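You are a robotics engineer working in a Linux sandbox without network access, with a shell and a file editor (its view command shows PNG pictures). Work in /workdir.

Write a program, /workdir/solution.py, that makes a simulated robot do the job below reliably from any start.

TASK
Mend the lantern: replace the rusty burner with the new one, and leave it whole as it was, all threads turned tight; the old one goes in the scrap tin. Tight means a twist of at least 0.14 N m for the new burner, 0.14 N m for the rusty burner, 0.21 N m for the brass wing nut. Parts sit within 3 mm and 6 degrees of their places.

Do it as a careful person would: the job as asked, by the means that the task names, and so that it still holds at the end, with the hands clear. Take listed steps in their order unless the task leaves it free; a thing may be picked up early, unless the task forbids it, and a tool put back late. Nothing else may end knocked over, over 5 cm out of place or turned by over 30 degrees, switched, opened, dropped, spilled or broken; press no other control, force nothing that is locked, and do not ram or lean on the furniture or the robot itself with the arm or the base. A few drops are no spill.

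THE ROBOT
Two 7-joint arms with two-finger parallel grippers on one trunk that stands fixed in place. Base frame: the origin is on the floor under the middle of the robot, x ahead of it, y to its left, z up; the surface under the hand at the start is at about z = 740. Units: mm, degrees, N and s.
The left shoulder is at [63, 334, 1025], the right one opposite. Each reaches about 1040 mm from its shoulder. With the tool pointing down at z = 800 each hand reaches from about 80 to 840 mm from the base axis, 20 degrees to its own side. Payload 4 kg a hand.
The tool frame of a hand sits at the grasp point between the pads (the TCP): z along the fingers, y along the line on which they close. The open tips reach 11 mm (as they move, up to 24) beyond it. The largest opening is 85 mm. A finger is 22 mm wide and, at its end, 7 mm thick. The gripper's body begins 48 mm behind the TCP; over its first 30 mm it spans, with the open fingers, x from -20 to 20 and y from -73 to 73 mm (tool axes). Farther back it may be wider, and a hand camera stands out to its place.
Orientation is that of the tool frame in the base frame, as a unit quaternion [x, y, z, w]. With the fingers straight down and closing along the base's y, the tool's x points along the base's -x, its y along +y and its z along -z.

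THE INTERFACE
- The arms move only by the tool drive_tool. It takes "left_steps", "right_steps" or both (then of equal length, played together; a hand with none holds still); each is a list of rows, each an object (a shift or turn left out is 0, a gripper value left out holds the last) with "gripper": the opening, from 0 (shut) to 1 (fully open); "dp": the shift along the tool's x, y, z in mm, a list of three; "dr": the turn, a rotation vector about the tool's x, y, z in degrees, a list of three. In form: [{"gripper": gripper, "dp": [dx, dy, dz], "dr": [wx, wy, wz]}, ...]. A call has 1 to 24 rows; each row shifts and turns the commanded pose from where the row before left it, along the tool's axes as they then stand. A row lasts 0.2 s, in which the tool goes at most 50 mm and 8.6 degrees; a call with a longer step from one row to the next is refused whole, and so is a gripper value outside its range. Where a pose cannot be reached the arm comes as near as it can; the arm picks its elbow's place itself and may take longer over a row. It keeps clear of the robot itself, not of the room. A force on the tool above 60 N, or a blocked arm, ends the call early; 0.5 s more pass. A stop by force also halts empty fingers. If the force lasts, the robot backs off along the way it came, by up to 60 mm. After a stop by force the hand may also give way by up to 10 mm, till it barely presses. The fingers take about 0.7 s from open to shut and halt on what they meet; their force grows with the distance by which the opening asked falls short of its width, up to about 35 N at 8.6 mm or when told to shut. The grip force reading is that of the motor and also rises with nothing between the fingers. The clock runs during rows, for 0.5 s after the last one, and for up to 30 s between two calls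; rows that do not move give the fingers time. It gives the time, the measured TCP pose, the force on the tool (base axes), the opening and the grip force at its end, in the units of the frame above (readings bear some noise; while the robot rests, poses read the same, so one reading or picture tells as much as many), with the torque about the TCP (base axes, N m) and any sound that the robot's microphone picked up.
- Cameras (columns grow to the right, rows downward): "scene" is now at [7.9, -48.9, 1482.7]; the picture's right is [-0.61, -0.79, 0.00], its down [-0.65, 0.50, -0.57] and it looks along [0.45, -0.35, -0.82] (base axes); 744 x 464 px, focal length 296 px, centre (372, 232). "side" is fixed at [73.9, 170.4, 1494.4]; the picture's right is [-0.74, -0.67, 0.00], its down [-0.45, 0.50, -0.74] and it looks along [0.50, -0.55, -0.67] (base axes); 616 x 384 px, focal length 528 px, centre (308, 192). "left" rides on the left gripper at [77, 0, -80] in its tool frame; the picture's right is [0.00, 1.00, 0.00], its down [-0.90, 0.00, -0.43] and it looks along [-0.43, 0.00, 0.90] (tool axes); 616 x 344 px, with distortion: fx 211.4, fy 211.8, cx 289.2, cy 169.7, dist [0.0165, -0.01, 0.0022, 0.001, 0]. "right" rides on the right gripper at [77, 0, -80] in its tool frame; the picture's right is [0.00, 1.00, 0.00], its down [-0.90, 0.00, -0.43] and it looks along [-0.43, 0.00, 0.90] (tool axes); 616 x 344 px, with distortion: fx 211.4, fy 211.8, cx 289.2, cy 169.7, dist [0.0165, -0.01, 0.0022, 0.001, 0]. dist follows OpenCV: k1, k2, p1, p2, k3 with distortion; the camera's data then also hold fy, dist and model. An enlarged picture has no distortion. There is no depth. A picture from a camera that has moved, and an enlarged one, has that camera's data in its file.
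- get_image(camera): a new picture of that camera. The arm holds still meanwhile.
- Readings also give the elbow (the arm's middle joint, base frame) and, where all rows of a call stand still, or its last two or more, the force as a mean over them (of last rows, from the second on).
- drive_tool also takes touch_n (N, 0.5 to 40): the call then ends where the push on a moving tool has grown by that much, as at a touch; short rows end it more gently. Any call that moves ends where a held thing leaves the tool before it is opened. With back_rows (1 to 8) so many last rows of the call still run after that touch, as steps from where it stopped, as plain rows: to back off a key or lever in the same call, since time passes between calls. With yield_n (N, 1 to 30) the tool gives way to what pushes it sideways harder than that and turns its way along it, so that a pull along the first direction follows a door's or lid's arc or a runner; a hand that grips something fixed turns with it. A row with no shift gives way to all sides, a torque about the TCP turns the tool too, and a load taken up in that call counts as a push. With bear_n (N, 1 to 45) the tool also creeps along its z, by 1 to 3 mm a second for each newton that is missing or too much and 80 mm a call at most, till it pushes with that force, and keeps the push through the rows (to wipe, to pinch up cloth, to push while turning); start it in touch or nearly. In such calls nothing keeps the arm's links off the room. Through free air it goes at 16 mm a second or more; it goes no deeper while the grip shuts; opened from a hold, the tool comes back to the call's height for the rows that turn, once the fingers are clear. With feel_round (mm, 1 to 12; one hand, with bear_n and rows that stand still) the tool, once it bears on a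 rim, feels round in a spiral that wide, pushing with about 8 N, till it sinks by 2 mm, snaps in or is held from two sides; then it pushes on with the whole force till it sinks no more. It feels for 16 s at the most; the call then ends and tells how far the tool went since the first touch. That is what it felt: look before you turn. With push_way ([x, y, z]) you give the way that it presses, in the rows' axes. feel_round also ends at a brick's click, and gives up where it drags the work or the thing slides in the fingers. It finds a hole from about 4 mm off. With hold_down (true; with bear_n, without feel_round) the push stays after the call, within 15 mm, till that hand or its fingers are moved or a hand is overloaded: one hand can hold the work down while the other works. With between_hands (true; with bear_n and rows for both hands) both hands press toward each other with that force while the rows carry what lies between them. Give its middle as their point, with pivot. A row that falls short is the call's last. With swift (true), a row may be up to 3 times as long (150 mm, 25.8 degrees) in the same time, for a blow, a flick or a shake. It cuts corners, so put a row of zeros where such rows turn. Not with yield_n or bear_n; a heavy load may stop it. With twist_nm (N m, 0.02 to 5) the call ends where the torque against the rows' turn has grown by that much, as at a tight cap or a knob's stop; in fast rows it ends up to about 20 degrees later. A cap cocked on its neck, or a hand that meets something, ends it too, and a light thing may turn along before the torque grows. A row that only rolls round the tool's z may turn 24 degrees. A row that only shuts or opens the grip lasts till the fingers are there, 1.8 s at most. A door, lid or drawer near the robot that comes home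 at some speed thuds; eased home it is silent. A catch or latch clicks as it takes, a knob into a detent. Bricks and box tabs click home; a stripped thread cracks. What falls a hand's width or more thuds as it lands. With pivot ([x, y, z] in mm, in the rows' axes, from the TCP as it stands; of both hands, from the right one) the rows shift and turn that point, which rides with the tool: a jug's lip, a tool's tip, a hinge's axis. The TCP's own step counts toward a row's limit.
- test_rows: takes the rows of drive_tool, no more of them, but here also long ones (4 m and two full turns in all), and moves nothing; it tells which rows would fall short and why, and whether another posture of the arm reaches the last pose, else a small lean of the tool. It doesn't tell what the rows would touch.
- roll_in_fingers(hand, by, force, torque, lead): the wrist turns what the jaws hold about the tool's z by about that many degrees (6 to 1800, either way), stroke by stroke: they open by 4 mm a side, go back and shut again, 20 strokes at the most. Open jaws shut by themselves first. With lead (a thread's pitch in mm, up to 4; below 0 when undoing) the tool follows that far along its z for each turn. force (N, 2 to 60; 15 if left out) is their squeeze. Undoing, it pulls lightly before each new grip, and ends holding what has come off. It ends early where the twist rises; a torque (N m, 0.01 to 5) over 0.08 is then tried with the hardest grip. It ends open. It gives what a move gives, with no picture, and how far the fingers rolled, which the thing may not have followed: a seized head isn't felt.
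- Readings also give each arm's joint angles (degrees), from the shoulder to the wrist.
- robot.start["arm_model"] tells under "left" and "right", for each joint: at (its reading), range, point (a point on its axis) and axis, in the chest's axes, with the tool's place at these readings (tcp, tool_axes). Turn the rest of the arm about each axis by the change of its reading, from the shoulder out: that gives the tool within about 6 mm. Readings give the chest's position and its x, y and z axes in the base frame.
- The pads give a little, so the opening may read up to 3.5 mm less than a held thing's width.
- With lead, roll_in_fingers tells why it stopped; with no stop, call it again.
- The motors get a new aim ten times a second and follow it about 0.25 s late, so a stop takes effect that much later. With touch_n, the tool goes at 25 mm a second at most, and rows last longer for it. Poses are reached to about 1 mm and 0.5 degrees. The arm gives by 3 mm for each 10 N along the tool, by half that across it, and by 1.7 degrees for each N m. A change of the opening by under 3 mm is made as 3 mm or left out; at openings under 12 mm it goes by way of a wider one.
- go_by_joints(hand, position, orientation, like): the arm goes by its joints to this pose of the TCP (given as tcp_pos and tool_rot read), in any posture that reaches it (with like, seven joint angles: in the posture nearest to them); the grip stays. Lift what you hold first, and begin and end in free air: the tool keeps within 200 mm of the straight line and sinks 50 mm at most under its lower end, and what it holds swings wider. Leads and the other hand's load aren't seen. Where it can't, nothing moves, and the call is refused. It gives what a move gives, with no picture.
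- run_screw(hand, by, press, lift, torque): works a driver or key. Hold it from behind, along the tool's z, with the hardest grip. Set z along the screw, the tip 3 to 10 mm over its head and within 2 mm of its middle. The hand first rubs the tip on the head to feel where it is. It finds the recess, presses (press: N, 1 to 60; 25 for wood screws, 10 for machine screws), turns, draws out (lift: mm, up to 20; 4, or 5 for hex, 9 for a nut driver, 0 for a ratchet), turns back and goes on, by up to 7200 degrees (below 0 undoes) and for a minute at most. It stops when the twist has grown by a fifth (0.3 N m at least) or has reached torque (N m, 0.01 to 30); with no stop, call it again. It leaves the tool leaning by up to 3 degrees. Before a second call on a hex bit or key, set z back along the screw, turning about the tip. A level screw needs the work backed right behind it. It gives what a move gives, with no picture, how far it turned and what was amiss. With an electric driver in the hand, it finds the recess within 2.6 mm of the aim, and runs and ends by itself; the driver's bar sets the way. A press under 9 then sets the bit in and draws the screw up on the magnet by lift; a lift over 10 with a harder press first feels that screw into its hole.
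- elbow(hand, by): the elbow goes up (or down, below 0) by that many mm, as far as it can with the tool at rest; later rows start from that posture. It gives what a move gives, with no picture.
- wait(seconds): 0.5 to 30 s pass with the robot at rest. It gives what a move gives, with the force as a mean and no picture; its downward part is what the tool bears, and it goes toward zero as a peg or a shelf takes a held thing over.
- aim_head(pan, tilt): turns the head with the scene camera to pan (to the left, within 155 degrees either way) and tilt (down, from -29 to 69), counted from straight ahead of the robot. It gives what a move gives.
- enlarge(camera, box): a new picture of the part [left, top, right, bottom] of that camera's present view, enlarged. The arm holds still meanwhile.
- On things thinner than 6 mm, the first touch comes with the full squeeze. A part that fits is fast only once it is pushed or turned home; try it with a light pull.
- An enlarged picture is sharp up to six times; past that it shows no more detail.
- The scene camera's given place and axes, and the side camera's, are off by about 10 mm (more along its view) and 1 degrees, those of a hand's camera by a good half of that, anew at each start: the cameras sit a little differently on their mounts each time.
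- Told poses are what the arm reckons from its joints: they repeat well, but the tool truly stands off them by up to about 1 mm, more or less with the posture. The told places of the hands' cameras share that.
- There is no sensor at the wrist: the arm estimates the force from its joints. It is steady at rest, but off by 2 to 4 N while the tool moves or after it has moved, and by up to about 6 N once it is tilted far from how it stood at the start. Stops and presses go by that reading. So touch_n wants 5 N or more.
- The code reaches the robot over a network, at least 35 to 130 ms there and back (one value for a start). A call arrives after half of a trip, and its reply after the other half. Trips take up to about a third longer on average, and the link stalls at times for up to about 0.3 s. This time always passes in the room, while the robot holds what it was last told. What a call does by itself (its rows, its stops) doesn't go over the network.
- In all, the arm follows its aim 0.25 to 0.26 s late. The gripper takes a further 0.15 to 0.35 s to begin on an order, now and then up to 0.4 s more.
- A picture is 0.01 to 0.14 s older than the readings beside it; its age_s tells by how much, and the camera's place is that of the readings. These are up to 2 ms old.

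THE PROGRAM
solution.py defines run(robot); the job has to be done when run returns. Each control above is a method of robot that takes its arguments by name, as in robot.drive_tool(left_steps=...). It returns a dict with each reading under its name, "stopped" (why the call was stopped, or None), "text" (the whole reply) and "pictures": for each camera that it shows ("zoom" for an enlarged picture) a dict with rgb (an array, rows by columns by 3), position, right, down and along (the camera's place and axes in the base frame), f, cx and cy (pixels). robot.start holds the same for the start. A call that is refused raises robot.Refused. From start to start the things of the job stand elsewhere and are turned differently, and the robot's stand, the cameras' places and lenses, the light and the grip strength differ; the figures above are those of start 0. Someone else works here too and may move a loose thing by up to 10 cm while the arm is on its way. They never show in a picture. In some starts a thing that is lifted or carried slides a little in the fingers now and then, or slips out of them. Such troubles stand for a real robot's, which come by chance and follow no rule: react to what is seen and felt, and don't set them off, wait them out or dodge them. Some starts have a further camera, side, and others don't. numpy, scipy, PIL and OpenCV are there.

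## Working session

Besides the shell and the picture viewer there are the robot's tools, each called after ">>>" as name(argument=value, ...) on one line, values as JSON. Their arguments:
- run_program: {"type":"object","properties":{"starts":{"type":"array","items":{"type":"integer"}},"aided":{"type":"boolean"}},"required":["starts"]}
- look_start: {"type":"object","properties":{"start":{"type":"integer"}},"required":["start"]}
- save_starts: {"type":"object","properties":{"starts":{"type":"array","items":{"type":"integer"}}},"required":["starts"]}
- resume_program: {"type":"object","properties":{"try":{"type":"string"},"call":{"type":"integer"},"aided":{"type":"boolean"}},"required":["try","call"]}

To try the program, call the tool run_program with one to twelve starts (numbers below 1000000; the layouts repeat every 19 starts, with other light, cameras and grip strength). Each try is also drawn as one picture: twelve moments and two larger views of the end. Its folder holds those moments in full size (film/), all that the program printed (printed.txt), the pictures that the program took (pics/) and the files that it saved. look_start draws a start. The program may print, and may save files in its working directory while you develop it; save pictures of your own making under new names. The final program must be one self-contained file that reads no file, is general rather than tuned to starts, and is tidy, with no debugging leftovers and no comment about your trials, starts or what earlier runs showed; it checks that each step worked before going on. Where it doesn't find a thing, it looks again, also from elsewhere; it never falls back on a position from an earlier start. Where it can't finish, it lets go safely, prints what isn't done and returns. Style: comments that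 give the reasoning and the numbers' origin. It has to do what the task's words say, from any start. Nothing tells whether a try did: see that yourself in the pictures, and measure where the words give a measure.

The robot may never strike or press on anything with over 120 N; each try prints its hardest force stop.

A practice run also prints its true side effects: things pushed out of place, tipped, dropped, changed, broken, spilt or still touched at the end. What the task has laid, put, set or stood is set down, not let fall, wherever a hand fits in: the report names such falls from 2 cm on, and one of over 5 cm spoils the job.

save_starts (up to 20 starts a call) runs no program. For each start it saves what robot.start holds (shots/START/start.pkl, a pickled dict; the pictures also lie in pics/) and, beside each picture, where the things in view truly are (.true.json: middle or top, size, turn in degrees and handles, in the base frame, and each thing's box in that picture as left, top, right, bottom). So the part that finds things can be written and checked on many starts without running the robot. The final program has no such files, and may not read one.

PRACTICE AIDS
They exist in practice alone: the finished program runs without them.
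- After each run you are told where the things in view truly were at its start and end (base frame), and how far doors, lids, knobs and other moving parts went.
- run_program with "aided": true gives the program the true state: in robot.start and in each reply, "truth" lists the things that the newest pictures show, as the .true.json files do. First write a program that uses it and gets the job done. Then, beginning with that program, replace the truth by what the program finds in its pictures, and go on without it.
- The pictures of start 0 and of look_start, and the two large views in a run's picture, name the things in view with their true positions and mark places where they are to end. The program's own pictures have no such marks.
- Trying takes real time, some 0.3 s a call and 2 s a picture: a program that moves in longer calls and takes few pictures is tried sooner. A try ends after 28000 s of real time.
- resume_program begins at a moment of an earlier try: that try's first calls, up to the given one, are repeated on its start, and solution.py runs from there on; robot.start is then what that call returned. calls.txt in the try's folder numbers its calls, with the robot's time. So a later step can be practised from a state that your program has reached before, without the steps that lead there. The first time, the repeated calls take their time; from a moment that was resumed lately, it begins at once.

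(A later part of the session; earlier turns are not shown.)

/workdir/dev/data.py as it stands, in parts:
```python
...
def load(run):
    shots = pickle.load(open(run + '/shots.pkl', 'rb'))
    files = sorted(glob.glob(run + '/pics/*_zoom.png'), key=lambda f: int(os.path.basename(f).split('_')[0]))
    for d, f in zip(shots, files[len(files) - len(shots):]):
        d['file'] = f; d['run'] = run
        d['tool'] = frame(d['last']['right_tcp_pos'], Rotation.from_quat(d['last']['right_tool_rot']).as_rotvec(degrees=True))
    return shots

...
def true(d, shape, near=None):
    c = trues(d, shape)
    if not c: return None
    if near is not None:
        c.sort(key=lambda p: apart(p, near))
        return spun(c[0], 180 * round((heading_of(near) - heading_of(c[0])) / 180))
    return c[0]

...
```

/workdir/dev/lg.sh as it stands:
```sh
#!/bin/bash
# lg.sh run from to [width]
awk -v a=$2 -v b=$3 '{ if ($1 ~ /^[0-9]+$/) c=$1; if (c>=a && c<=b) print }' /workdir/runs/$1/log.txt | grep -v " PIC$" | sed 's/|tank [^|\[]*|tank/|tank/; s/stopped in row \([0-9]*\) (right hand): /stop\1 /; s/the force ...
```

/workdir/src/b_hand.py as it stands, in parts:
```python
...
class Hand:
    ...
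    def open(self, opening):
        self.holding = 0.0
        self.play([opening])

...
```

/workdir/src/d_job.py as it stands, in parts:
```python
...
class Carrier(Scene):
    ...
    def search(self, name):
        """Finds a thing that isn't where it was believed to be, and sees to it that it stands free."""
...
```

```bash
cd /workdir && ls runs | tail -30; ls runs/054_start67; cat runs/054_start67/printed.txt; ls shots | head -30; python - <<'E'
import json,glob
for s in (10,):
    for f in glob.glob(f'shots/{s}/pics/*.true.json'):
        d=json.load(open(f))
        print(f)
        for t in (d if isinstance(d,list) else d.get('things',d)):
            print('  ',t)
E
```

```text
050_start50
050_start51
050_start52
050_start53
050_start54
050_start55
050_start56
051_start50
051_start52
051_start53
051_start54
051_start55
051_start56
052_start57
052_start58
052_start59
052_start60
052_start61
052_start62
052_start63
052_start64
053_start61
054_start65
054_start66
054_start67
054_start68
054_start69
054_start70
054_start71
054_start72
calls.txt
film
film.png
log.txt
pics
printed.txt
shots.pkl
solution.py
! 164 the hand was stopped on its way
! 165 the hand was stopped on its way
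! 172 the hood does not come to rest
! 173 the hand was stopped on its way
DROP 217 globe park/set_down/travel/_drop 532 -166 898
! 217 the part slipped out of the fingers
DROP 307 new refit/put_on/travel/_drop 529 -191 887
! 307 the part slipped out of the fingers
DROP 329 new refit/put_on/travel/_drop 533 -182 829
! 329 the part slipped out of the fingers
DROP 546 near nut refit/put_on/travel/_drop 444 -100 930
! 546 the part slipped out of the fingers
! 577 the hand was stopped on its way
! 624 the hand was stopped on its way
! 686 the hand was stopped on its way
! 793 no grip on the lying near wing nut
! 826 the part slipped out of the fingers
! 877 the near wing nut is not to be found
Stopped: the near wing nut is not to be found. Not done: fit the near wing nut; fit the far wing nut; put the lantern back.
0
1
10
11
12
13
14
15
16
17
18
2
3
4
5
6
7
8
9
shots/10/pics/000_side.true.json
   {'name': 'lantern tank', 'centre': [723.0, -153.0, 820.0], 'size': [144.0, 144.0, 159.0], 'yaw': -12.0, 'tilt': 0, 'foot_top_z': [740.0, 899.0], 'box': [211, 201, 276, 278]}
   {'name': 'globe cup', 'centre': [723.0, -153.0, 805.0], 'size': [54.0, 54.0, 13.0], 'yaw': -12.0, 'tilt': 0, 'foot_top_z': [799.0, 812.0], 'box': [232, 225, 256, 245]}
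   {'name': 'glass globe', 'centre': [723.0, -153.0, 842.0], 'size': [56.0, 56.0, 82.0], 'yaw': -12.0, 'tilt': 0, 'foot_top_z': [801.0, 883.0], 'box': [230, 215, 255, 240]}
   {'name': 'lantern hood', 'centre': [723.0, -153.0, 913.0], 'size': [144.0, 62.0, 73.0], 'yaw': -12.0, 'tilt': 0, 'foot_top_z': [876.0, 950.0], 'box': [208, 185, 275, 219]}
   {'name': 'new burner', 'centre': [681.0, 55.0, 759.0], 'size': [34.0, 34.0, 38.0], 'yaw': 151.0, 'tilt': 0, 'foot_top_z': [740.0, 778.0], 'box': [281, 305, 298, 325]}
   {'name': 'brass wing nut', 'centre': [664.0, -141.0, 896.0], 'size': [31.0, 14.0, 20.0], 'yaw': -12.0, 'tilt': 0, 'foot_top_z': [886.0, 906.0], 'box': [261, 198, 275, 208]}
   {'name': 'brass wing nut', 'centre': [782.0, -165.0, 896.0], 'size': [31.0, 14.0, 20.0], 'yaw': -12.0, 'tilt': 0, 'foot_top_z': [886.0, 906.0], 'box': [206, 203, 220, 212]}
   {'name': 'rusty burner', 'centre': [723.0, -153.0, 802.0], 'size': [34.0, 34.0, 38.0], 'yaw': -12.0, 'tilt': 0, 'foot_top_z': [783.0, 821.0], 'box': [238, 229, 251, 247]}
   {'name': 'scrap tin', 'top': [675.0, -400.0, 744.0], 'size': [124.0, 94.0], 'yaw': -90.0}
   {'name': 'scrap tin', 'centre': [675.0, -400.0, 757.0], 'size': [130.0, 100.0, 35.0], 'yaw': -90.0, 'tilt': 0, 'foot_top_z': [740.0, 775.0], 'box': [217, 163, 265, 205]}
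shots/10/pics/000_scene.true.json
   {'name': 'lantern tank', 'centre': [723.0, -153.0, 820.0], 'size': [144.0, 144.0, 159.0], 'yaw': -12.0, 'tilt': 0, 'foot_top_z': [740.0, 899.0], 'box': [339, 234, 384, 275]}
   {'name': 'globe cup', 'centre': [723.0, -153.0, 805.0], 'size': [54.0, 54.0, 13.0], 'yaw': -12.0, 'tilt': 0, 'foot_top_z': [799.0, 812.0], 'box': [352, 237, 370, 251]}
   {'name': 'glass globe', 'centre': [723.0, -153.0, 842.0], 'size': [56.0, 56.0, 82.0], 'yaw': -12.0, 'tilt': 0, 'foot_top_z': [801.0, 883.0], 'box': [352, 229, 370, 247]}
   {'name': 'lantern hood', 'centre': [723.0, -153.0, 913.0], 'size': [144.0, 62.0, 73.0], 'yaw': -12.0, 'tilt': 0, 'foot_top_z': [876.0, 950.0], 'box': [350, 205, 371, 241]}
   {'name': 'new burner', 'centre': [681.0, 55.0, 759.0], 'size': [34.0, 34.0, 38.0], 'yaw': 151.0, 'tilt': 0, 'foot_top_z': [740.0, 778.0], 'box': [291, 270, 303, 284]}
   {'name': 'brass wing nut', 'centre': [664.0, -141.0, 896.0], 'size': [31.0, 14.0, 20.0], 'yaw': -12.0, 'tilt': 0, 'foot_top_z': [886.0, 906.0]}
   {'name': 'brass wing nut', 'centre': [782.0, -165.0, 896.0], 'size': [31.0, 14.0, 20.0], 'yaw': -12.0, 'tilt': 0, 'foot_top_z': [886.0, 906.0]}
   {'name': 'rusty burner', 'centre': [723.0, -153.0, 802.0], 'size': [34.0, 34.0, 38.0], 'yaw': -12.0, 'tilt': 0, 'foot_top_z': [783.0, 821.0]}
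   {'name': 'scrap tin', 'top': [675.0, -400.0, 744.0], 'size': [124.0, 94.0], 'yaw': -90.0}
   {'name': 'scrap tin', 'centre': [675.0, -400.0, 757.0], 'size': [130.0, 100.0, 35.0], 'yaw': -90.0, 'tilt': 0, 'foot_top_z': [740.0, 775.0], 'box': [415, 235, 466, 270]}
shots/10/pics/000_right.true.json
   {'name': 'lantern tank', 'centre': [723.0, -153.0, 820.0], 'size': [144.0, 144.0, 159.0], 'yaw': -12.0, 'tilt': 0, 'foot_top_z': [740.0, 899.0], 'box': [366, 195, 462, 258]}
   {'name': 'globe cup', 'centre': [723.0, -153.0, 805.0], 'size': [54.0, 54.0, 13.0], 'yaw': -12.0, 'tilt': 0, 'foot_top_z': [799.0, 812.0], 'box': [407, 229, 427, 249]}
   {'name': 'glass globe', 'centre': [723.0, -153.0, 842.0], 'size': [56.0, 56.0, 82.0], 'yaw': -12.0, 'tilt': 0, 'foot_top_z': [801.0, 883.0], 'box': [411, 234, 440, 262]}
   {'name': 'lantern hood', 'centre': [723.0, -153.0, 913.0], 'size': [144.0, 62.0, 73.0], 'yaw': -12.0, 'tilt': 0, 'foot_top_z': [876.0, 950.0], 'box': [430, 243, 466, 278]}
   {'name': 'new burner', 'centre': [681.0, 55.0, 759.0], 'size': [34.0, 34.0, 38.0], 'yaw': 151.0, 'tilt': 0, 'foot_top_z': [740.0, 778.0], 'box': [485, 200, 510, 218]}
   {'name': 'brass wing nut', 'centre': [664.0, -141.0, 896.0], 'size': [31.0, 14.0, 20.0], 'yaw': -12.0, 'tilt': 0, 'foot_top_z': [886.0, 906.0], 'box': [450, 248, 470, 266]}
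   {'name': 'brass wing nut', 'centre': [782.0, -165.0, 896.0], 'size': [31.0, 14.0, 20.0], 'yaw': -12.0, 'tilt': 0, 'foot_top_z': [886.0, 906.0]}
   {'name': 'rusty burner', 'centre': [723.0, -153.0, 802.0], 'size': [34.0, 34.0, 38.0], 'yaw': -12.0, 'tilt': 0, 'foot_top_z': [783.0, 821.0], 'box': [405, 227, 417, 244]}
   {'name': 'scrap tin', 'top': [675.0, -400.0, 744.0], 'size': [124.0, 94.0], 'yaw': -90.0}
   {'name': 'scrap tin', 'centre': [675.0, -400.0, 757.0], 'size': [130.0, 100.0, 35.0], 'yaw': -90.0, 'tilt': 0, 'foot_top_z': [740.0, 775.0], 'box': [262, 183, 326, 229]}
shots/10/pics/000_left.true.json
   {'name': 'lantern tank', 'centre': [723.0, -153.0, 820.0], 'size': [144.0, 144.0, 159.0], 'yaw': -12.0, 'tilt': 0, 'foot_top_z': [740.0, 899.0], 'box': [190, 216, 240, 307]}
   {'name': 'globe cup', 'centre': [723.0, -153.0, 805.0], 'size': [54.0, 54.0, 13.0], 'yaw': -12.0, 'tilt': 0, 'foot_top_z': [799.0, 812.0], 'box': [199, 244, 218, 264]}
   {'name': 'glass globe', 'centre': [723.0, -153.0, 842.0], 'size': [56.0, 56.0, 82.0], 'yaw': -12.0, 'tilt': 0, 'foot_top_z': [801.0, 883.0], 'box': [199, 249, 215, 278]}
   {'name': 'lantern hood', 'centre': [723.0, -153.0, 913.0], 'size': [144.0, 62.0, 73.0], 'yaw': -12.0, 'tilt': 0, 'foot_top_z': [876.0, 950.0], 'box': [179, 259, 207, 313]}
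   {'name': 'new burner', 'centre': [681.0, 55.0, 759.0], 'size': [34.0, 34.0, 38.0], 'yaw': 151.0, 'tilt': 0, 'foot_top_z': [740.0, 778.0], 'box': [281, 218, 294, 234]}
   {'name': 'brass wing nut', 'centre': [664.0, -141.0, 896.0], 'size': [31.0, 14.0, 20.0], 'yaw': -12.0, 'tilt': 0, 'foot_top_z': [886.0, 906.0], 'box': [189, 262, 196, 276]}
   {'name': 'brass wing nut', 'centre': [782.0, -165.0, 896.0], 'size': [31.0, 14.0, 20.0], 'yaw': -12.0, 'tilt': 0, 'foot_top_z': [886.0, 906.0], 'box': [188, 300, 196, 312]}
   {'name': 'rusty burner', 'centre': [723.0, -153.0, 802.0], 'size': [34.0, 34.0, 38.0], 'yaw': -12.0, 'tilt': 0, 'foot_top_z': [783.0, 821.0], 'box': [202, 242, 216, 260]}
   {'name': 'scrap tin', 'top': [675.0, -400.0, 744.0], 'size': [124.0, 94.0], 'yaw': -90.0}
   {'name': 'scrap tin', 'centre': [675.0, -400.0, 757.0], 'size': [130.0, 100.0, 35.0], 'yaw': -90.0, 'tilt': 0, 'foot_top_z': [740.0, 775.0], 'box': [81, 208, 151, 246]}
```

```bash
cd /workdir && dev/lg.sh 054_start67 158 176 220; dev/lg.sh 054_start67 570 580 220; dev/lg.sh 054_start67 618 626 220; dev/lg.sh 054_start67 682 688 220; ls shots/10/pics
```

```text
   # fit take_off/on_lantern hood r0.58 at [542.5 -142.2 876.0] d[0.2 0.0 -0.0 | 0.0 -0.0 -0.0] err -0.5 0.8 h0.2 (t0 z876)
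159 t393 take_off/close_on R1 [542.8 -141.7 979.4] b-15 F[1 0 1] Tz-0.03 w55.0 J-18,10,73,-44 e-292,1380 L32 |hood 543 -143 913 y-15 t0 |tank 542 -143 820 y-15 t0 
160 t396 take_off/close_on R11 [542.3 -142.6 924.8] b-15 F[-1 2 -0] Tz0.10 w55.0 J-17,11,64,-45 e-288,1369 L32 |hood 543 -143 913 y-15 t0 |tank 542 -143 820 y-15 t0 
161 t398 take_off/close_on/shut R1 [542.6 -142.1 925.8] b-15 F[-0 -0 2] Tz-0.01 w36.7 J-17,11,65,-45 e-288,1369 L32 |hood 542 -142 913 y-16 t0 |tank 542 -143 820 y-15 t0 
162 t400 take_off R8 [542.5 -142.5 953.4] b-15 F[-0 0 -1] Tz-0.12 w36.7 J-17,10,69,-44 e-290,1375 L32 |hood 543 -143 940 y-16 t0 |tank 542 -143 820 y-15 t0 
163 t402 park/set_down/travel R9 [508.5 -262.7 843.1] b-15 F[0 0 -1] Tz-0.02 w36.7 J-16,13,46,-35 e-344,1371 L32 |hood 508 -263 830 y-15 t0 |tank 542 -143 820 y-15 t0 
164 t406 park/set_down/travel R16 [405.9 -615.6 808.4] b-15 F[0 1 -0] Tz-0.17 w36.7 J-17,17,40,10 e-535,1357 L-2 |hood 405 -616 796 y-15 t0 |tank 542 -143 820 y-15 t0 ['the right upper arm leant on something, up to 59 N'
   # TROUBLE park/set_down/travel: ('the hand was stopped on its way',)
165 t408 park/set_down/travel R1 [405.0 -616.8 807.6] b-14 F[-1 -1 0] Tz-0.05 w36.7 J-17,17,39,11 e-536,1357 L-3 |hood 404 -617 795 y-14 t0 |tank 542 -143 820 y-15 t0 ['the right upper arm leant on something, up to 70 N'
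   # TROUBLE park/set_down/travel: ('the hand was stopped on its way',)
166 t408 park/set_down/travel R1 [401.8 -619.7 806.2] b-14 F[-0 1 -0] Tz0.04 w36.7 J-17,17,39,11 e-537,1358 L-3 |hood 401 -620 793 y-15 t1 |tank 542 -143 820 y-15 t0 ['the right upper arm leant on something, up to 71 N',
167 t409 set_down/travel/arrive R1 [402.6 -618.6 806.2] b-14 F[-1 1 -0] Tz0.04 w36.7 J-17,17,39,11 e-536,1357 L-3 |hood 402 -619 793 y-14 t1 |tank 542 -143 820 y-15 t0 ['the right upper arm leant on something, up to 71 N
168 t410 set_down/travel/arrive R1 [401.4 -618.8 806.5] b-15 F[0 1 -0] Tz-0.07 w36.7 J-17,16,39,11 e-537,1358 L-3 |hood 401 -619 794 y-15 t0 |tank 542 -143 820 y-15 t0 ['the right upper arm leant on something, up to 68 N
   # fit set_down/in_hand hood r0.62 at [400.7 -618.4 795.9] d[-0.7 0.9 5.6 | -0.1 0.1 -0.2] err -0.3 0.6 h-0.1 (t0 z756)
170 t411 put_down/park/set_down R4 [402.8 -617.9 806.9] b-15 F[2 1 1] Tz-0.18 w36.7 J-17,16,39,11 e-536,1358 L-3 |hood 402 -618 794 y-15 t0 |tank 542 -143 820 y-15 t0 ['the right upper arm leant on something, up to 70 N'
171 t413 put_down/park/set_down R12 [403.7 -619.3 806.1] b-15 F[-0 1 -1] Tz-0.14 w36.7 J-17,17,38,10 e-535,1357 L-3 |hood 403 -620 793 y-15 t1 |tank 542 -143 820 y-15 t0 ['the right upper arm leant on something, up to 71
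172 t414 put_down/park/set_down R2 [403.7 -619.7 809.6] b-14 F[1 1 -1] Tz-0.10 w36.7 J-17,16,39,11 e-534,1359 L-3 |hood 403 -620 797 y-15 t1 |tank 542 -143 820 y-15 t0 ['the right upper arm leant on something, up to 30 N
   # TROUBLE put_down/park/set_down: ('the hood does not come to rest',)
173 t415 park/set_down/travel R4 [412.2 -616.7 808.7] b-15 F[0 2 -1] Tz-0.11 w36.7 J-17,16,40,10 e-533,1357 L-3 |hood 412 -617 796 y-15 t1 |tank 542 -143 820 y-15 t0 ['the right upper arm leant on something, up to 33 N',
   # TROUBLE park/set_down/travel: ('the hand was stopped on its way',)
174 t417 park/set_down/travel R4 [481.8 -573.0 806.7] b-15 F[0 1 -0] Tz-0.18 w36.7 J-16,15,42,2 e-511,1343 L-3 |hood 481 -574 794 y-15 t1 |tank 542 -143 820 y-15 t0 ['hardest press of base, trunk or arm so far: 71 N', 's
175 t418 set_down/travel/arrive R1 [480.4 -570.4 806.7] b-15 F[0 1 0] Tz-0.15 w36.7 J-16,15,44,2 e-512,1341 L-3 |hood 480 -571 794 y-15 t0 |tank 542 -143 820 y-15 t0 ['hardest press of base, trunk or arm so far: 71 N', '
   # fit set_down/in_hand hood r0.63 at [479.5 -569.9 796.1] d[-0.1 0.8 6.0 | 0.0 -0.1 -0.0] err -0.5 1.1 h-0.0 (t0 z757)
571 t1071 search/sightings/look_round R4 [472.2 -146.6 1099.7] b156 F[0 1 1] Tz-0.07 w85.0 J-88,44,102,95 e-416,1339 L-2 |hood 543 -146 913 y-18 t0 |tank 542 -147 820 y-18 t0 ['hardest press of base, trunk or arm so far:
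572 t1072 sightings/look_round/travel R2 [489.4 -193.2 1099.8] b156 F[0 1 0] Tz0.08 w85.0 J-90,45,103,100 e-447,1333 L-1 |hood 543 -146 913 y-18 t0 |tank 542 -147 820 y-18 t0 ['hardest press of base, trunk or arm so far:
574 t1075 sightings/look_round/lift_elbow Relbow [489.3 -193.1 1099.6] b156 F[1 1 1] Tz0.04 w85.0 J-24,8,88,131 e-330,1419 L-1 |hood 543 -146 913 y-18 t0 |tank 542 -147 820 y-18 t0 ['hardest press of base, trunk or arm s
   # fit sightings/candidates tin r0.52 at [676.5 -399.6 740.0] d[-2.5 -3.6 -0.0 | -0.0 -0.0 90.4] err 1.5 0.4 h0.4 (t0 z0)
   # fit sightings/candidates tin r0.52 at [674.8 -398.2 740.0] d[-4.2 -2.2 -0.0 | 0.0 -0.0 90.4] err -0.2 1.8 h0.4 (t0 z0)
   # fit sightings/candidates tin r0.54 at [675.4 -399.7 740.0] d[-3.6 -3.7 -0.0 | 0.0 -0.0 90.2] err 0.4 0.3 h0.2 (t0 z0)
575 t1082 search/sightings/travel R23 [480.7 -108.0 936.5] b-0 F[1 1 -1] Tz0.06 w85.0 J4,-2,62,-26 e-232,1395 L-2 |hood 543 -146 913 y-18 t0 |tank 542 -147 820 y-18 t0 ['hardest press of base, trunk or arm so far: 71 N',
   # fit sightings/at_rest near nut r0.26 at [482.1 -105.5 743.0] d[1.1 2.5 -0.0 | -0.0 -0.0 42.5] err 4.1 -0.5 h-11.5 (t170 z739)
   # fit sightings/at_rest near nut r0.41 at [479.4 -105.1 743.0] d[1.6 -2.9 0.0 | 0.0 -0.0 -109.8] err 1.4 -0.1 h16.2 (t170 z739)
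   # fit sightings/at_rest near nut r0.29 at [487.6 -102.5 743.0] d[-6.6 -5.5 -0.0 | -0.0 0.0 -139.4] err 9.6 2.5 h-13.4 (t170 z739)
   # fit sightings/at_rest near nut r0.28 at [483.0 -106.6 743.0] d[-2.0 -1.4 -0.0 | 0.0 0.0 -159.7] err 5.0 -1.6 h-33.7 (t170 z739)
   # fit sightings/at_rest near nut r0.28 at [480.8 -106.8 743.0] d[0.2 -1.2 -0.0 | 0.0 -0.0 -110.1] err 2.8 -1.8 h15.9 (t170 z739)
577 t1092 tend/turn_over/travel R24 [482.4 -101.7 845.0] b160 F[-1 2 4] Tz0.12 w50.3 J-30,25,51,110 e-291,1351 L-1 |nut 480 -107 749 y55 t153 |tank 556 -126 820 y-23 t0 ['hardest press of base, trunk or arm so far: 71 N'
   # TROUBLE tend/turn_over/travel: ('the hand was stopped on its way',)
578 t1093 search/sightings/rise_to R4 [483.2 -102.5 939.1] b160 F[0 1 -1] Tz-0.08 w45.2 J-34,20,64,114 e-308,1381 L-1 |hood 552 -64 880 y36 t35 |tank 556 -126 820 y-23 t0 ['hardest press of base, trunk or arm so far: 71 
579 t1094 search/sightings/travel R1 [482.7 -102.1 937.9] b160 F[-0 2 -0] Tz-0.02 w85.0 J-34,20,65,115 e-308,1378 L-1 |hood 552 -64 880 y36 t35 |tank 556 -126 820 y-23 t0 ['hardest press of base, trunk or arm so far: 71 
580 t1095 sightings/travel/arrive R1 [482.9 -102.0 940.7] b160 F[0 0 -1] Tz-0.06 w85.0 J-34,20,65,115 e-310,1380 L-1 |hood 552 -64 880 y36 t35 |tank 556 -126 820 y-23 t0 ['hardest press of base, trunk or arm so far: 71 N
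618 t1164 sightings/look_round/travel R3 [443.9 -453.8 1098.9] b-60 F[0 2 -0] Tz-0.18 w85.0 J-15,3,85,-45 e-382,1435 L0 |burner 675 -398 763 y153 t0 |tank 556 -128 820 y-21 t0 ['hardest press of base, trunk or arm so far
620 t1166 search/sightings/look_round R4 [443.9 -454.1 1098.7] b30 F[1 1 -2] Tz-0.01 w85.0 J-72,25,91,23 e-499,1403 L0 |burner 675 -398 763 y153 t0 |tank 556 -128 820 y-21 t0 ['hardest press of base, trunk or arm so far:
621 t1167 sightings/look_round/travel R3 [456.7 -405.9 1098.8] b30 F[-1 1 -1] Tz-0.05 w85.0 J-70,24,90,17 e-483,1406 L0 |globe 556 -130 842 y-17 t0 |tank 556 -128 820 y-21 t0 ['hardest press of base, trunk or arm so far:
623 t1169 search/sightings/look_round R4 [457.0 -403.5 1101.7] b70 F[0 0 -0] Tz-0.05 w85.0 J-85,33,95,48 e-526,1381 L1 |globe 556 -130 842 y-17 t0 |tank 556 -128 820 y-21 t0 ['the right upper arm leant on something, up t
624 t1170 sightings/look_round/travel R8 [456.6 -403.5 1104.1] b73 F[-1 2 2] Tz-0.02 w85.0 J-86,34,95,51 e-527,1382 L0 |globe 556 -130 842 y-17 t0 |tank 556 -128 820 y-21 t0 ['the right upper arm leant on something, up t
   # TROUBLE sightings/look_round/travel: ('the hand was stopped on its way',)
625 t1171 recover/let_go/open R1 [456.7 -402.3 1104.3] b74 F[-1 0 0] Tz-0.05 w85.0 J-86,34,95,51 e-526,1382 L0 |globe 556 -130 842 y-17 t0 |tank 556 -128 820 y-21 t0 ['the right upper arm leant on something, up to 35 N',
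626 t1172 recover/clear_of R3 [455.5 -404.2 1131.2] b73 F[-1 1 -1] Tz-0.09 w85.0 J-86,33,99,52 e-518,1386 L0 |globe 556 -130 842 y-17 t0 |tank 556 -128 820 y-21 t0 ['the right upper arm leant on something, up to 27 N', '
682 t1255 sightings/look_round/travel R2 [456.3 -405.4 1101.0] b31 F[1 0 -0] Tz0.09 w85.0 J-78,29,92,13 e-504,1396 L-1 |globe 556 -130 842 y-17 t0 |tank 556 -128 820 y-21 t0 ['the right upper arm leant on something, up t
683 t1256 look_round/travel/arrive R1 [456.4 -405.3 1100.3] b30 F[1 0 -0] Tz0.09 w85.0 J-78,28,92,13 e-505,1395 L-1 |globe 556 -130 842 y-17 t0 |tank 556 -128 820 y-21 t0 ['hardest press of base, trunk or arm so far: 71 
685 t1257 search/sightings/look_round R4 [456.5 -404.8 1101.7] b42 F[0 1 -0] Tz0.07 w85.0 J-84,32,94,21 e-524,1383 L-1 |globe 556 -130 842 y-17 t0 |tank 556 -128 820 y-21 t0 ['the right upper arm leant on something, up t
686 t1258 sightings/look_round/travel R10 [456.7 -405.2 1104.9] b48 F[-0 0 -1] Tz-0.04 w85.0 J-85,34,95,26 e-526,1382 L-1 |globe 556 -130 842 y-17 t0 |tank 556 -128 820 y-21 t0 ['the right upper arm leant on something, u
   # TROUBLE sightings/look_round/travel: ('the hand was stopped on its way',)
687 t1258 recover/let_go/open R1 [456.6 -405.0 1105.1] b48 F[0 1 -1] Tz0.00 w85.0 J-85,34,95,26 e-526,1382 L-1 |globe 556 -130 842 y-17 t0 |tank 556 -128 820 y-21 t0 ['the right upper arm leant on something, up to 32 N',
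688 t1260 recover/clear_of R3 [456.2 -406.1 1131.8] b48 F[-1 1 0] Tz0.00 w85.0 J-85,33,99,27 e-518,1386 L-1 |globe 556 -130 842 y-17 t0 |tank 556 -128 820 y-21 t0 ['the right upper arm leant on something, up to 28 N', 'h
000_left.json
000_left.png
000_left.true.json
000_right.json
000_right.png
000_right.true.json
000_scene.json
000_scene.png
000_scene.true.json
000_side.json
000_side.png
000_side.true.json
```

View /workdir/runs/054_start67/film.png

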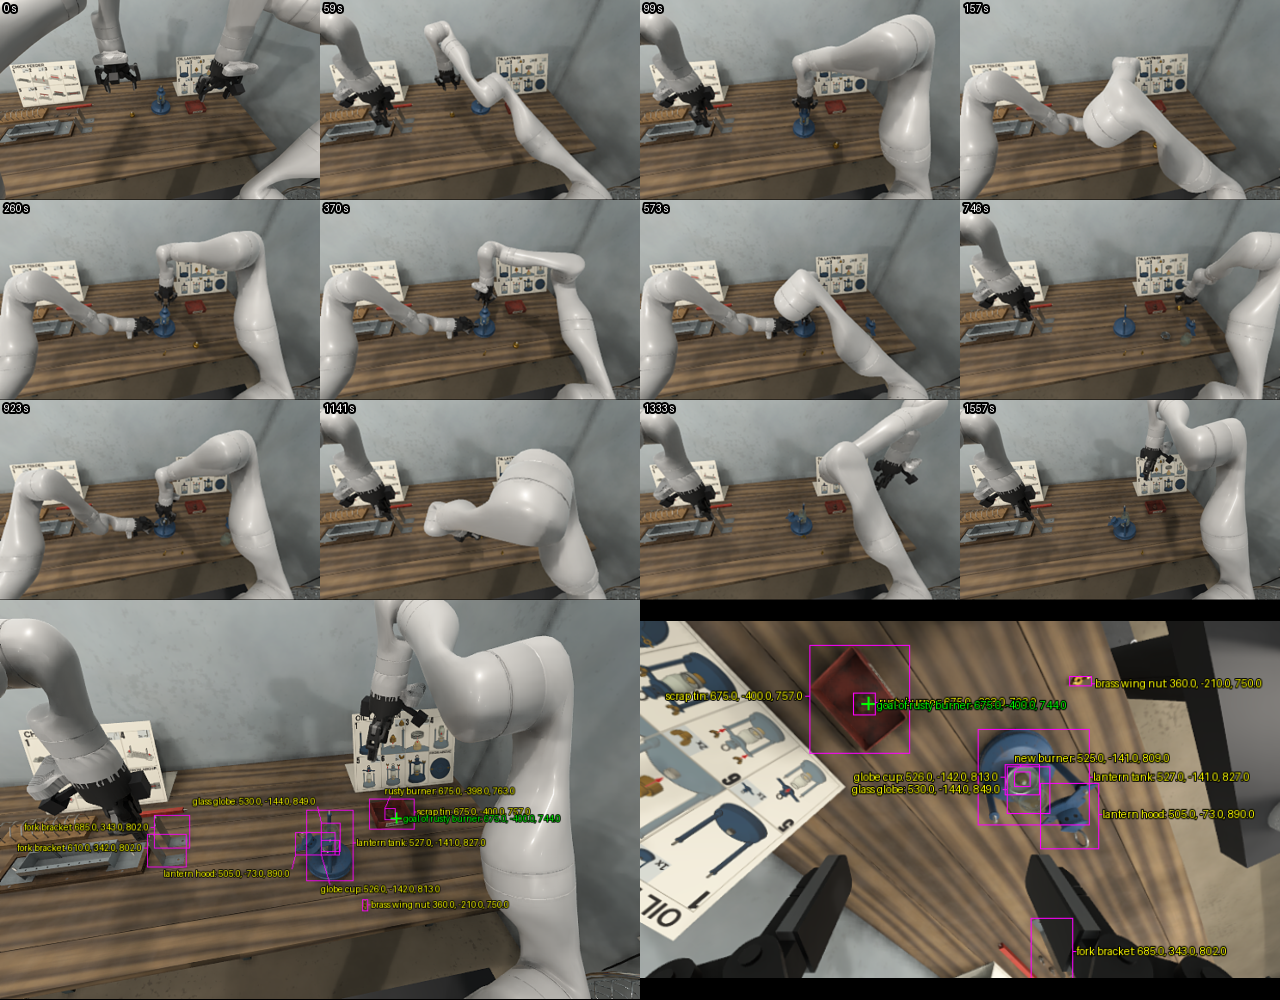

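```bash
cd /workdir && cat > tmp/elb.py <<'E'
import re,glob,collections,sys
res=collections.defaultdict(list)
for f in sorted(glob.glob('runs/0[3-9]*_start*/log.txt')):
    st=int(re.search(r'start(\d+)',f).group(1)); run=f.split('/')[1]
    if len(sys.argv)>1 and not re.match(sys.argv[1],run): continue
    mn=(0,'');mx=(0,'');lean=None
    for l in open(f):
        m=re.match(r'(\d+) t\d+ (\S*) ([RL])\S* .* e(-?\d+),(\d+)',l)
        if not m: continue
        y=int(m.group(4))
        if m.group(3)=='R' and y<mn[0]: mn=(y,m.group(2),m.group(5))
        if m.group(3)=='L' and y>mx[0]: mx=(y,m.group(2),m.group(5))
        if 'leant' in l and lean is None: lean=(m.group(1),y,m.group(5),m.group(2))
    res[st%19].append((run,mn,mx,lean))
for k in sorted(res):
    r=res[k]
    print(k,'min',min(r,key=lambda x:x[1][0])[:2],'max',max(r,key=lambda x:x[2][0])[2],[ (x[0],x[3]) for x in r if x[3]])
E
python tmp/elb.py; echo; python tmp/elb.py '04[18]'
```

```text
0 min ('052_start57', (-681, 'tend/turn_over/lay_down', '1215')) max (422, 'go_over/keep_hold/hold_down', '1351') []
1 min ('052_start58', (-581, 'search/tend/turn_over', '1220')) max (427, 'go_over/keep_hold/hold_down', '1349') []
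2 min ('048_start40', (-600, 'survey/look_round/travel', '1326')) max (430, 'go_over/keep_hold/hold_down', '1347') []
3 min ('052_start60', (-579, 'park/set_down', '1335')) max (430, 'go_over/keep_hold/hold_down', '1347') []
4 min ('052_start61', (-626, 'tend/turn_over/travel', '1277')) max (424, 'go_over/keep_hold/hold_down', '1364') []
5 min ('052_start62', (-564, 'park/set_down', '1342')) max (429, 'go_over/keep_hold/hold_down', '1347') []
6 min ('052_start63', (-588, 'tend/turn_over/lay_down', '1220')) max (435, 'go_over/keep_hold/hold_down', '1343') []
7 min ('052_start64', (-566, 'park/set_down', '1341')) max (427, 'go_over/keep_hold/hold_down', '1349') []
8 min ('045_start8', (-618, 'search/turn_over/lay_down', '1198')) max (421, 'go_over/keep_hold/hold_down', '1352') []
9 min ('054_start66', (-671, 'pick_up/travel/arrive', '1080')) max (425, 'go_over/keep_hold/hold_down', '1350') []
10 min ('054_start67', (-537, 'park/set_down/travel', '1358')) max (424, 'go_over/keep_hold/hold_down', '1350') [('054_start67', ('164', -535, '1357', 'park/set_down/travel'))]
11 min ('054_start68', (-559, 'park/set_down/travel', '1353')) max (423, 'go_over/keep_hold/hold_down', '1358') []
12 min ('051_start50', (-592, 'fetch/look_round/travel', '1341')) max (427, 'go_over/keep_hold/hold_down', '1349') []
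13 min ('054_start70', (-542, 'park/set_down', '1357')) max (434, 'go_over/keep_hold/hold_down', '1362') []
14 min ('054_start71', (-620, 'tend/turn_over/travel', '1296')) max (431, 'go_over/keep_hold/hold_down', '1346') []
15 min ('051_start53', (-596, 'tend/turn_over/lay_down', '1227')) max (425, 'go_over/keep_hold/hold_down', '1350') []
16 min ('050_start54', (-595, 'sightings/look_round/travel', '1332')) max (424, 'go_over/keep_hold/hold_down', '1350') []
17 min ('051_start55', (-563, 'tend/turn_over/travel', '1329')) max (430, 'go_over/keep_hold/hold_down', '1348') []
18 min ('050_start56', (-650, 'fetch/look_round/travel', '1253')) max (429, 'go_over/keep_hold/hold_down', '1348') []

0 min ('048_start38', (-519, 'pick_up/close_on', '1361')) max (421, 'go_over/keep_hold/hold_down', '1351') []
1 min ('048_start39', (-542, 'park/set_down', '1355')) max (427, 'go_over/keep_hold/hold_down', '1349') []
2 min ('048_start40', (-600, 'survey/look_round/travel', '1326')) max (332, 'survey/unfold', '1440') []
3 min ('048_start22', (-519, 'park/set_down', '1362')) max (421, 'go_over/keep_hold/hold_down', '1352') []
4 min ('048_start42', (-470, 'park/set_down', '1373')) max (424, 'go_over/keep_hold/hold_down', '1364') []
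5 min ('041_start24', (0, '')) max (0, '') []
6 min ('041_start25', (0, '')) max (0, '') []
7 min ('041_start26', (0, '')) max (0, '') []
10 min ('041_start29', (0, '')) max (0, '') []
11 min ('041_start30', (0, '')) max (0, '') []
12 min ('041_start31', (0, '')) max (0, '') []
13 min ('048_start32', (-500, 'park/set_down', '1373')) max (419, 'go_over/keep_hold/hold_down', '1370') []
14 min ('048_start33', (-512, 'pick_up/close_on', '1362')) max (415, 'go_over/keep_hold/hold_down', '1355') []
15 min ('048_start34', (-497, 'park/set_down', '1364')) max (425, 'go_over/keep_hold/hold_down', '1350') []
16 min ('048_start35', (-529, 'park/set_down', '1359')) max (424, 'go_over/keep_hold/hold_down', '1350') []
17 min ('048_start36', (-545, 'park/set_down', '1354')) max (429, 'go_over/keep_hold/hold_down', '1347') []
18 min ('048_start37', (-519, 'pick_up/close_on', '1360')) max (419, 'go_over/keep_hold/hold_down', '1353') []
```

```bash
cd /workdir && cat > tmp/elb2.py <<'E'
import re,sys,math
import numpy as np
f='runs/%s/log.txt'%sys.argv[1]
prev=None
for l in open(f):
    m=re.match(r'(\d+) t(\d+) (\S*) R(\S*) \[(\S+) (\S+) (\S+)\] b(\S+) .* J(\S+) e(-?\d+),(\d+)',l)
    if not m: continue
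    x,y,z=map(float,m.group(5,6,7)); ey,ez=int(m.group(10)),int(m.group(11))
    ex=63+math.sqrt(max(0,420**2-(ey+334)**2-(ez-1025)**2))
    out=math.atan2(y+334,x-63)
    side=-(ex-63)*math.sin(out)+(ey+334)*math.cos(out)
    row='%s t%s %s %s [%.0f %.0f %.0f] b%s J%s ey%d side%.0f'%(m.group(1),m.group(2),m.group(3),m.group(4),x,y,z,m.group(8),m.group(9),ey,side)
    if m.group(4)=='elbow': print(prev);print('     ',row)
    prev=row
E
python tmp/elb2.py 054_start68 | head -60; python - <<'E'
import json,glob
for s in range(19):
    d=json.load(open(f'/workdir/shots/{s}/pics/000_scene.true.json'))
    d=d if isinstance(d,list) else d['things']
    g=lambda n:[(t['centre'][0],t['centre'][1],t['yaw']) for t in d if t['name']==n and 'centre' in t]
    print(s,'lantern',g('lantern tank'),'tin',g('scrap tin'),'new',g('new burner'))
E
```

```text
12 t28 survey/look_round/travel 2 [489 -193 1100] b-114 J103,-49,110,-87 ey-65 side208
      14 t30 survey/look_round/lift_elbow elbow [489 -193 1100] b-114 J43,-14,89,-118 ey-223 side71
24 t42 calibrate_on/look_round/travel 2 [488 -108 1000] b166 J-97,60,101,91 ey-405 side-228
      26 t46 calibrate_on/look_round/lift_elbow elbow [488 -108 1000] b165 J-18,8,73,131 ey-283 side-40
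26 t46 calibrate_on/look_round/lift_elbow elbow [488 -108 1000] b165 J-18,8,73,131 ey-283 side-40
      27 t52 pick_up/lift_elbow elbow [488 -108 1000] b165 J-18,8,73,131 ey-283 side-40
42 t79 search/sightings/travel 11 [376 2 830] b15 J13,-11,44,-22 ey-132 side36
      44 t84 pick_up/lift_elbow elbow [376 2 830] b15 J13,-11,44,-22 ey-132 side38
57 t102 park/set_down 3 [380 -290 810] b-15 J16,-16,27,-6 ey-275 side34
      59 t103 carry_lantern/pick_up/lift_elbow elbow [380 -290 810] b-15 J16,-16,27,-6 ey-274 side35
70 t122 draw_near/carry_lantern/set_down 4 [530 -130 978] b-15 J10,-6,71,-34 ey-231 side21
      72 t123 go_over/hover/lift_elbow elbow [530 -130 978] b-15 J10,-6,71,-34 ey-231 side20
121 t256 recover/clear_of 3 [472 -115 973] b135 J-89,55,91,61 ey-419 side-230
      122 t258 recover/hover/lift_elbow elbow [472 -115 974] b135 J-30,14,68,95 ey-309 side-67
123 t263 recover/hover/travel 19 [473 -114 940] b-16 J8,-4,61,-39 ey-232 side14
      125 t265 go_over/hover/lift_elbow elbow [473 -114 940] b-15 J8,-4,61,-39 ey-232 side15
138 t282 recover/clear_of 3 [437 -110 964] b61 J-83,49,83,-14 ey-412 side-220
      139 t286 recover/hover/lift_elbow elbow [437 -110 964] b61 J-12,5,63,26 ey-275 side-25
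162 t316 sightings/look_round/travel 3 [489 -194 1100] b156 J-91,45,103,100 ey-449 side-191
      164 t319 sightings/look_round/lift_elbow elbow [489 -193 1100] b156 J-25,8,88,131 ey-333 side-44
174 t332 sightings/look_round/travel 3 [444 -454 1100] b-149 J102,-40,102,-87 ey-187 side209
      176 t335 sightings/look_round/lift_elbow elbow [445 -454 1100] b-148 J44,-10,86,-120 ey-309 side55
186 t371 tend/fetch/travel 3 [372 -92 840] b151 J6,46,36,54 ey-145 side96
      187 t372 fetch/travel/lift_elbow elbow [372 -92 840] b151 J6,46,36,54 ey-146 side93
188 t373 tend/fetch/travel 3 [371 -95 841] b130 J4,31,46,51 ey-141 side82
      189 t374 fetch/travel/lift_elbow elbow [371 -95 841] b130 J4,31,46,51 ey-141 side82
190 t375 tend/fetch/travel 3 [370 -98 840] b110 J4,20,52,45 ey-141 side70
      191 t376 fetch/travel/lift_elbow elbow [370 -98 841] b110 J4,20,52,45 ey-141 side71
192 t378 tend/fetch/travel 3 [368 -102 841] b88 J8,10,55,37 ey-146 side58
      193 t378 fetch/travel/lift_elbow elbow [368 -102 841] b89 J8,10,55,37 ey-145 side60
194 t380 tend/fetch/travel 3 [367 -105 841] b68 J10,2,56,27 ey-156 side47
      195 t380 fetch/travel/lift_elbow elbow [367 -105 841] b68 J10,2,56,27 ey-156 side47
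246 t508 tend/turn_over/travel 3 [596 -481 813] b-5 J13,-29,25,38 ey-379 side27
      247 t509 turn_over/travel/lift_elbow elbow [596 -481 813] b-5 J13,-29,25,38 ey-380 side26
248 t510 tend/turn_over/travel 3 [590 -479 813] b-11 J-22,-33,-16,44 ey-487 side-88
      249 t512 turn_over/travel/lift_elbow elbow [590 -480 813] b-11 J-17,-22,-14,33 ey-468 side-69
250 t513 tend/turn_over/travel 3 [584 -478 814] b-17 J-15,-10,-54,14 ey-471 side-59
      251 t514 turn_over/travel/lift_elbow elbow [585 -477 813] b-17 J-6,-6,-53,6 ey-437 side-24
252 t515 tend/turn_over/travel 1 [583 -476 814] b-19 J-4,-6,-67,2 ey-427 side-7
      253 t516 turn_over/travel/lift_elbow elbow [583 -477 814] b-19 J-4,-6,-68,2 ey-428 side-7
258 t525 tend/turn_over/travel 3 [569 -471 787] b-19 J-11,-20,-25,19 ey-439 side-34
      259 t526 turn_over/travel/lift_elbow elbow [570 -471 788] b-18 J-11,-20,-25,19 ey-439 side-34
260 t527 tend/turn_over/travel 3 [556 -466 788] b-17 J13,-23,21,18 ey-366 side37
      261 t528 turn_over/travel/lift_elbow elbow [556 -466 788] b-17 J13,-23,21,18 ey-366 side38
262 t529 tend/turn_over/travel 3 [544 -460 788] b-16 J8,-7,56,5 ey-393 side21
      263 t530 turn_over/travel/lift_elbow elbow [543 -460 788] b-16 J8,-7,56,5 ey-393 side21
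264 t531 tend/turn_over/travel 3 [530 -456 788] b-15 J8,-6,89,4 ey-411 side18
      265 t532 turn_over/travel/lift_elbow elbow [530 -456 788] b-15 J8,-6,89,4 ey-411 side17
266 t533 tend/turn_over/travel 1 [526 -454 793] b-15 J8,-6,100,4 ey-418 side14
      267 t534 turn_over/travel/lift_elbow elbow [525 -454 793] b-15 J8,-6,100,4 ey-418 side14
271 t542 search/sightings/travel 3 [524 -453 939] b-15 J8,-5,84,4 ey-386 side15
      272 t543 sightings/travel/lift_elbow elbow [524 -454 940] b-15 J8,-5,84,4 ey-386 side15
273 t544 search/sightings/travel 2 [525 -454 940] b-15 J8,-4,63,4 ey-371 side14
      274 t545 sightings/travel/lift_elbow elbow [525 -454 940] b-15 J8,-4,63,4 ey-371 side14
276 t546 search/sightings/travel 4 [514 -450 813] b0 J2,-3,42,18 ey-395 side3
      278 t554 pick_up/lift_elbow elbow [514 -450 814] b0 J3,-3,42,18 ey-395 side3
290 t573 park/set_down 2 [360 -99 794] b-45 J22,-23,31,-60 ey-144 side65
      292 t577 go_over/hover/lift_elbow elbow [360 -99 794] b-45 J6,-6,29,-77 ey-181 side17
344 t722 park/set_down 2 [350 -200 794] b-34 J-39,46,31,-104 ey-357 side-122
      346 t726 go_over/hover/lift_elbow elbow [350 -200 794] b-34 J-25,31,26,-89 ey-317 side-76
0 lantern [(519.0, -271.0, -95.0)] tin [] new [(530.0, -48.0, -162.0)]
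1 lantern [(627.0, -209.0, -107.0)] tin [(575.0, -400.0, -90.0)] new [(419.0, 104.0, 17.0)]
2 lantern [(585.0, -230.0, -75.0)] tin [(575.0, -450.0, -90.0)] new [(554.0, 34.0, 68.0)]
3 lantern [(695.0, -171.0, -50.0)] tin [(625.0, -400.0, -90.0)] new [(656.0, -18.0, -176.0)]
4 lantern [(595.0, -103.0, -135.0)] tin [(564.0, -305.0, 140.0)] new [(725.0, 55.0, -63.0)]
5 lantern [(590.0, -231.0, -88.0)] tin [(575.0, -400.0, -90.0)] new [(498.0, -89.0, -169.0)]
6 lantern [(703.0, -140.0, -80.0)] tin [] new [(636.0, -314.0, 145.0)]
7 lantern [(553.0, -148.0, -123.0)] tin [(575.0, -400.0, -90.0)] new [(550.0, 121.0, 106.0)]
8 lantern [(516.0, -273.0, -72.0)] tin [] new [(676.0, -110.0, 75.0)]
9 lantern [(641.0, -157.0, -130.0)] tin [(575.0, -400.0, -90.0)] new [(500.0, 49.0, -82.0)]
10 lantern [(723.0, -153.0, -12.0)] tin [(675.0, -400.0, -90.0)] new [(681.0, 55.0, 151.0)]
11 lantern [(478.0, -89.0, -84.0)] tin [] new [(511.0, 48.0, -74.0)]
12 lantern [(494.0, -187.0, -93.0)] tin [(575.0, -400.0, -90.0)] new [(751.0, 56.0, 134.0)]
13 lantern [(481.0, -70.0, -165.0)] tin [(604.0, -287.0, -18.0)] new [(612.0, -110.0, -58.0)]
14 lantern [(612.0, -139.0, -47.0)] tin [(575.0, -400.0, -90.0)] new [(497.0, 25.0, -131.0)]
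15 lantern [(546.0, -242.0, -14.0)] tin [(625.0, -500.0, -90.0)] new [(585.0, -15.0, 102.0)]
16 lantern [(644.0, -142.0, -117.0)] tin [(575.0, -400.0, -90.0)] new [(457.0, -117.0, -104.0)]
17 lantern [(671.0, -79.0, -93.0)] tin [(575.0, -400.0, -90.0)] new [(427.0, -110.0, -85.0)]
18 lantern [(650.0, -243.0, -102.0)] tin [(625.0, -450.0, -90.0)] new [(652.0, -47.0, 108.0)]
```

```bash
cd /workdir && cat dev/state.py dev/data.py; ls tmp | head -80; ls runs | sed 's/_.*//' | uniq -c | tail -22; df -h /workdir | tail -1
```

```text
exec(open('/workdir/dev/data.py').read())
import time
class H: pass
def state(d):
    s=Scene.__new__(Scene)
    s.at,s.fitted,s.load,s.in_hand,s.hold=dict(d['at']),dict(d['fitted']),d['load'],d['in_hand'],d['hold']
    s.left,s.right=H(),H()
    for h,n in ((s.left,'left'),(s.right,'right')):
        h.pose=frame(d['last'][n+'_tcp_pos'],Rotation.from_quat(d['last'][n+'_tool_rot']).as_rotvec(degrees=True)); h.width=d['last'][n+'_width']
    e=Eye.__new__(Eye); e.scene=s; e.mount=d['mount']
    for k in ('wood','bare','clear'): setattr(e,k,d['more']['eye.'+k])
    return s,e
def groups(run,a,b):
    sh=[d for d in load('runs/'+run) if a<=d['call']<=b]
    i=0
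    while i<len(sh):
        d=sh[i]
        if d['where'].endswith('look_round'): yield sh[i:i+4]; i+=4
        else:
            if d['where'].endswith('sightings'): yield [d]
            i+=1
import sys, glob, pickle, os
import numpy as np, cv2
os.chdir('/workdir')
for f in ['src/a_geometry.py', 'src/b_hand.py'] + sorted(glob.glob('src/c_*.py')) + ['src/d_job.py']:
    exec(compile(open(f).read(), f, 'exec'), globals())
TN = {"nut": "wing nut", "hood": "lantern hood", "globe": "glass globe", "cup": "globe cup", "rusty": "rusty burner",
      "burner": "new burner", "lantern": "lantern tank", "tin": "scrap tin"}

def load(run):
    shots = pickle.load(open(run + '/shots.pkl', 'rb'))
    files = sorted(glob.glob(run + '/pics/*_zoom.png'), key=lambda f: int(os.path.basename(f).split('_')[0]))
    for d, f in zip(shots, files[len(files) - len(shots):]):
        d['file'] = f; d['run'] = run
        d['tool'] = frame(d['last']['right_tcp_pos'], Rotation.from_quat(d['last']['right_tool_rot']).as_rotvec(degrees=True))
    return shots

def picture(d):
    return dict(d['cam'], rgb=cv2.imread(d['file'])[..., ::-1].copy())

def trues(d, shape):
    return [upright(t['centre'], t['yaw'], t['foot_top_z'][0]) for t in d['truth'] or [] if TN[shape] in t['name'] and 'centre' in t]

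def true(d, shape, near=None):
    c = trues(d, shape)
    if not c: return None
    if near is not None:
        c.sort(key=lambda p: apart(p, near))
        return spun(c[0], 180 * round((heading_of(near) - heading_of(c[0])) / 180))
    return c[0]

def mont(ims, out, cols, W=None):
    if W: ims = [cv2.resize(i, (W, int(i.shape[0] * W / i.shape[1])), interpolation=cv2.INTER_AREA if W < i.shape[1] else cv2.INTER_CUBIC) for i in ims]
    H = max(i.shape[0] for i in ims); W = max(i.shape[1] for i in ims)
    ims = [np.pad(i, ((0, H - i.shape[0]), (0, W - i.shape[1]), (0, 0))) for i in ims]
    ims += [np.zeros_like(ims[0])] * (-len(ims) % cols)
    cv2.imwrite(out, np.vstack([np.hstack(ims[i:i + cols]) for i in range(0, len(ims), cols)]))
RUNS = sorted(glob.glob('runs/031_*') + glob.glob('runs/034_*'))
MOUNT = frame((77, 0, -80), (-19.97, -19.99, 88.3))
def told(d):
    c = d['cam']; C = np.eye(4)
    C[:3, :3] = Rotation.from_matrix(np.column_stack([c['right'], c['down'], c['along']])).as_matrix()
    tool = C @ np.linalg.inv(MOUNT); tool[:3, 3] = d['last']['right_tcp_pos']
    return tool
def view(d, mount=MOUNT):
    tool = told(d)
    v = View(picture(d), tool, d['last']['right_width'])
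    v.pose, v.screens = tool @ mount, posed(fingers(d['last']['right_width']), tool); v.raw = picture(d)['rgb']
    return v
def draw(v, sets, scale=1, reach=None):
    im = cv2.resize(v.raw[..., ::-1].copy(), None, fx=scale, fy=scale, interpolation=cv2.INTER_CUBIC)
    for (pts, ac), col in sets:
        if not len(pts): continue
        for p in (v.project(pts) + 0.5) * scale - 0.5:
            cv2.circle(im, (int(p[0] * 16), int(p[1] * 16)), 10, col, -1, cv2.LINE_AA, 4)
    return im
def whole(pose, names=('near nut', 'far nut', 'hood', 'globe', 'cup', 'rusty')):
    return posed(SHAPES['lantern'] + [s for n in names for s in posed(SHAPES[PARTS[n].shape], frame(PARTS[n].seat))], pose)
a.png
c.py
c2.py
c3.py
cal.py
cal2.py
cls.py
col.py
cup.py
cup2.py
dims.json
dims.py
e.py
e1.py
e2.py
e3.py
e4.py
e5.py
elb.py
elb2.py
g.py
g2.py
g3.py
m.png
m1.png
m2.png
m3.png
mounts.pkl
o.png
ov.py
ov2.py
p1.py
p2.py
slips.py
t_fit.py
t_hand.py
t_nut.py
t_survey.py
v.py
x1.py
x2.py
      1 033
      6 034
      1 035
      1 036
      4 037
      4 038
      1 039
      1 040
     12 041
      1 042
      1 043
      1 044
      1 045
      1 046
      1 047
     12 048
      8 049
      8 050
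      6 051
      8 052
      1 053
      8 054
/dev/vda        252G  4.7G   77G   6% /
```

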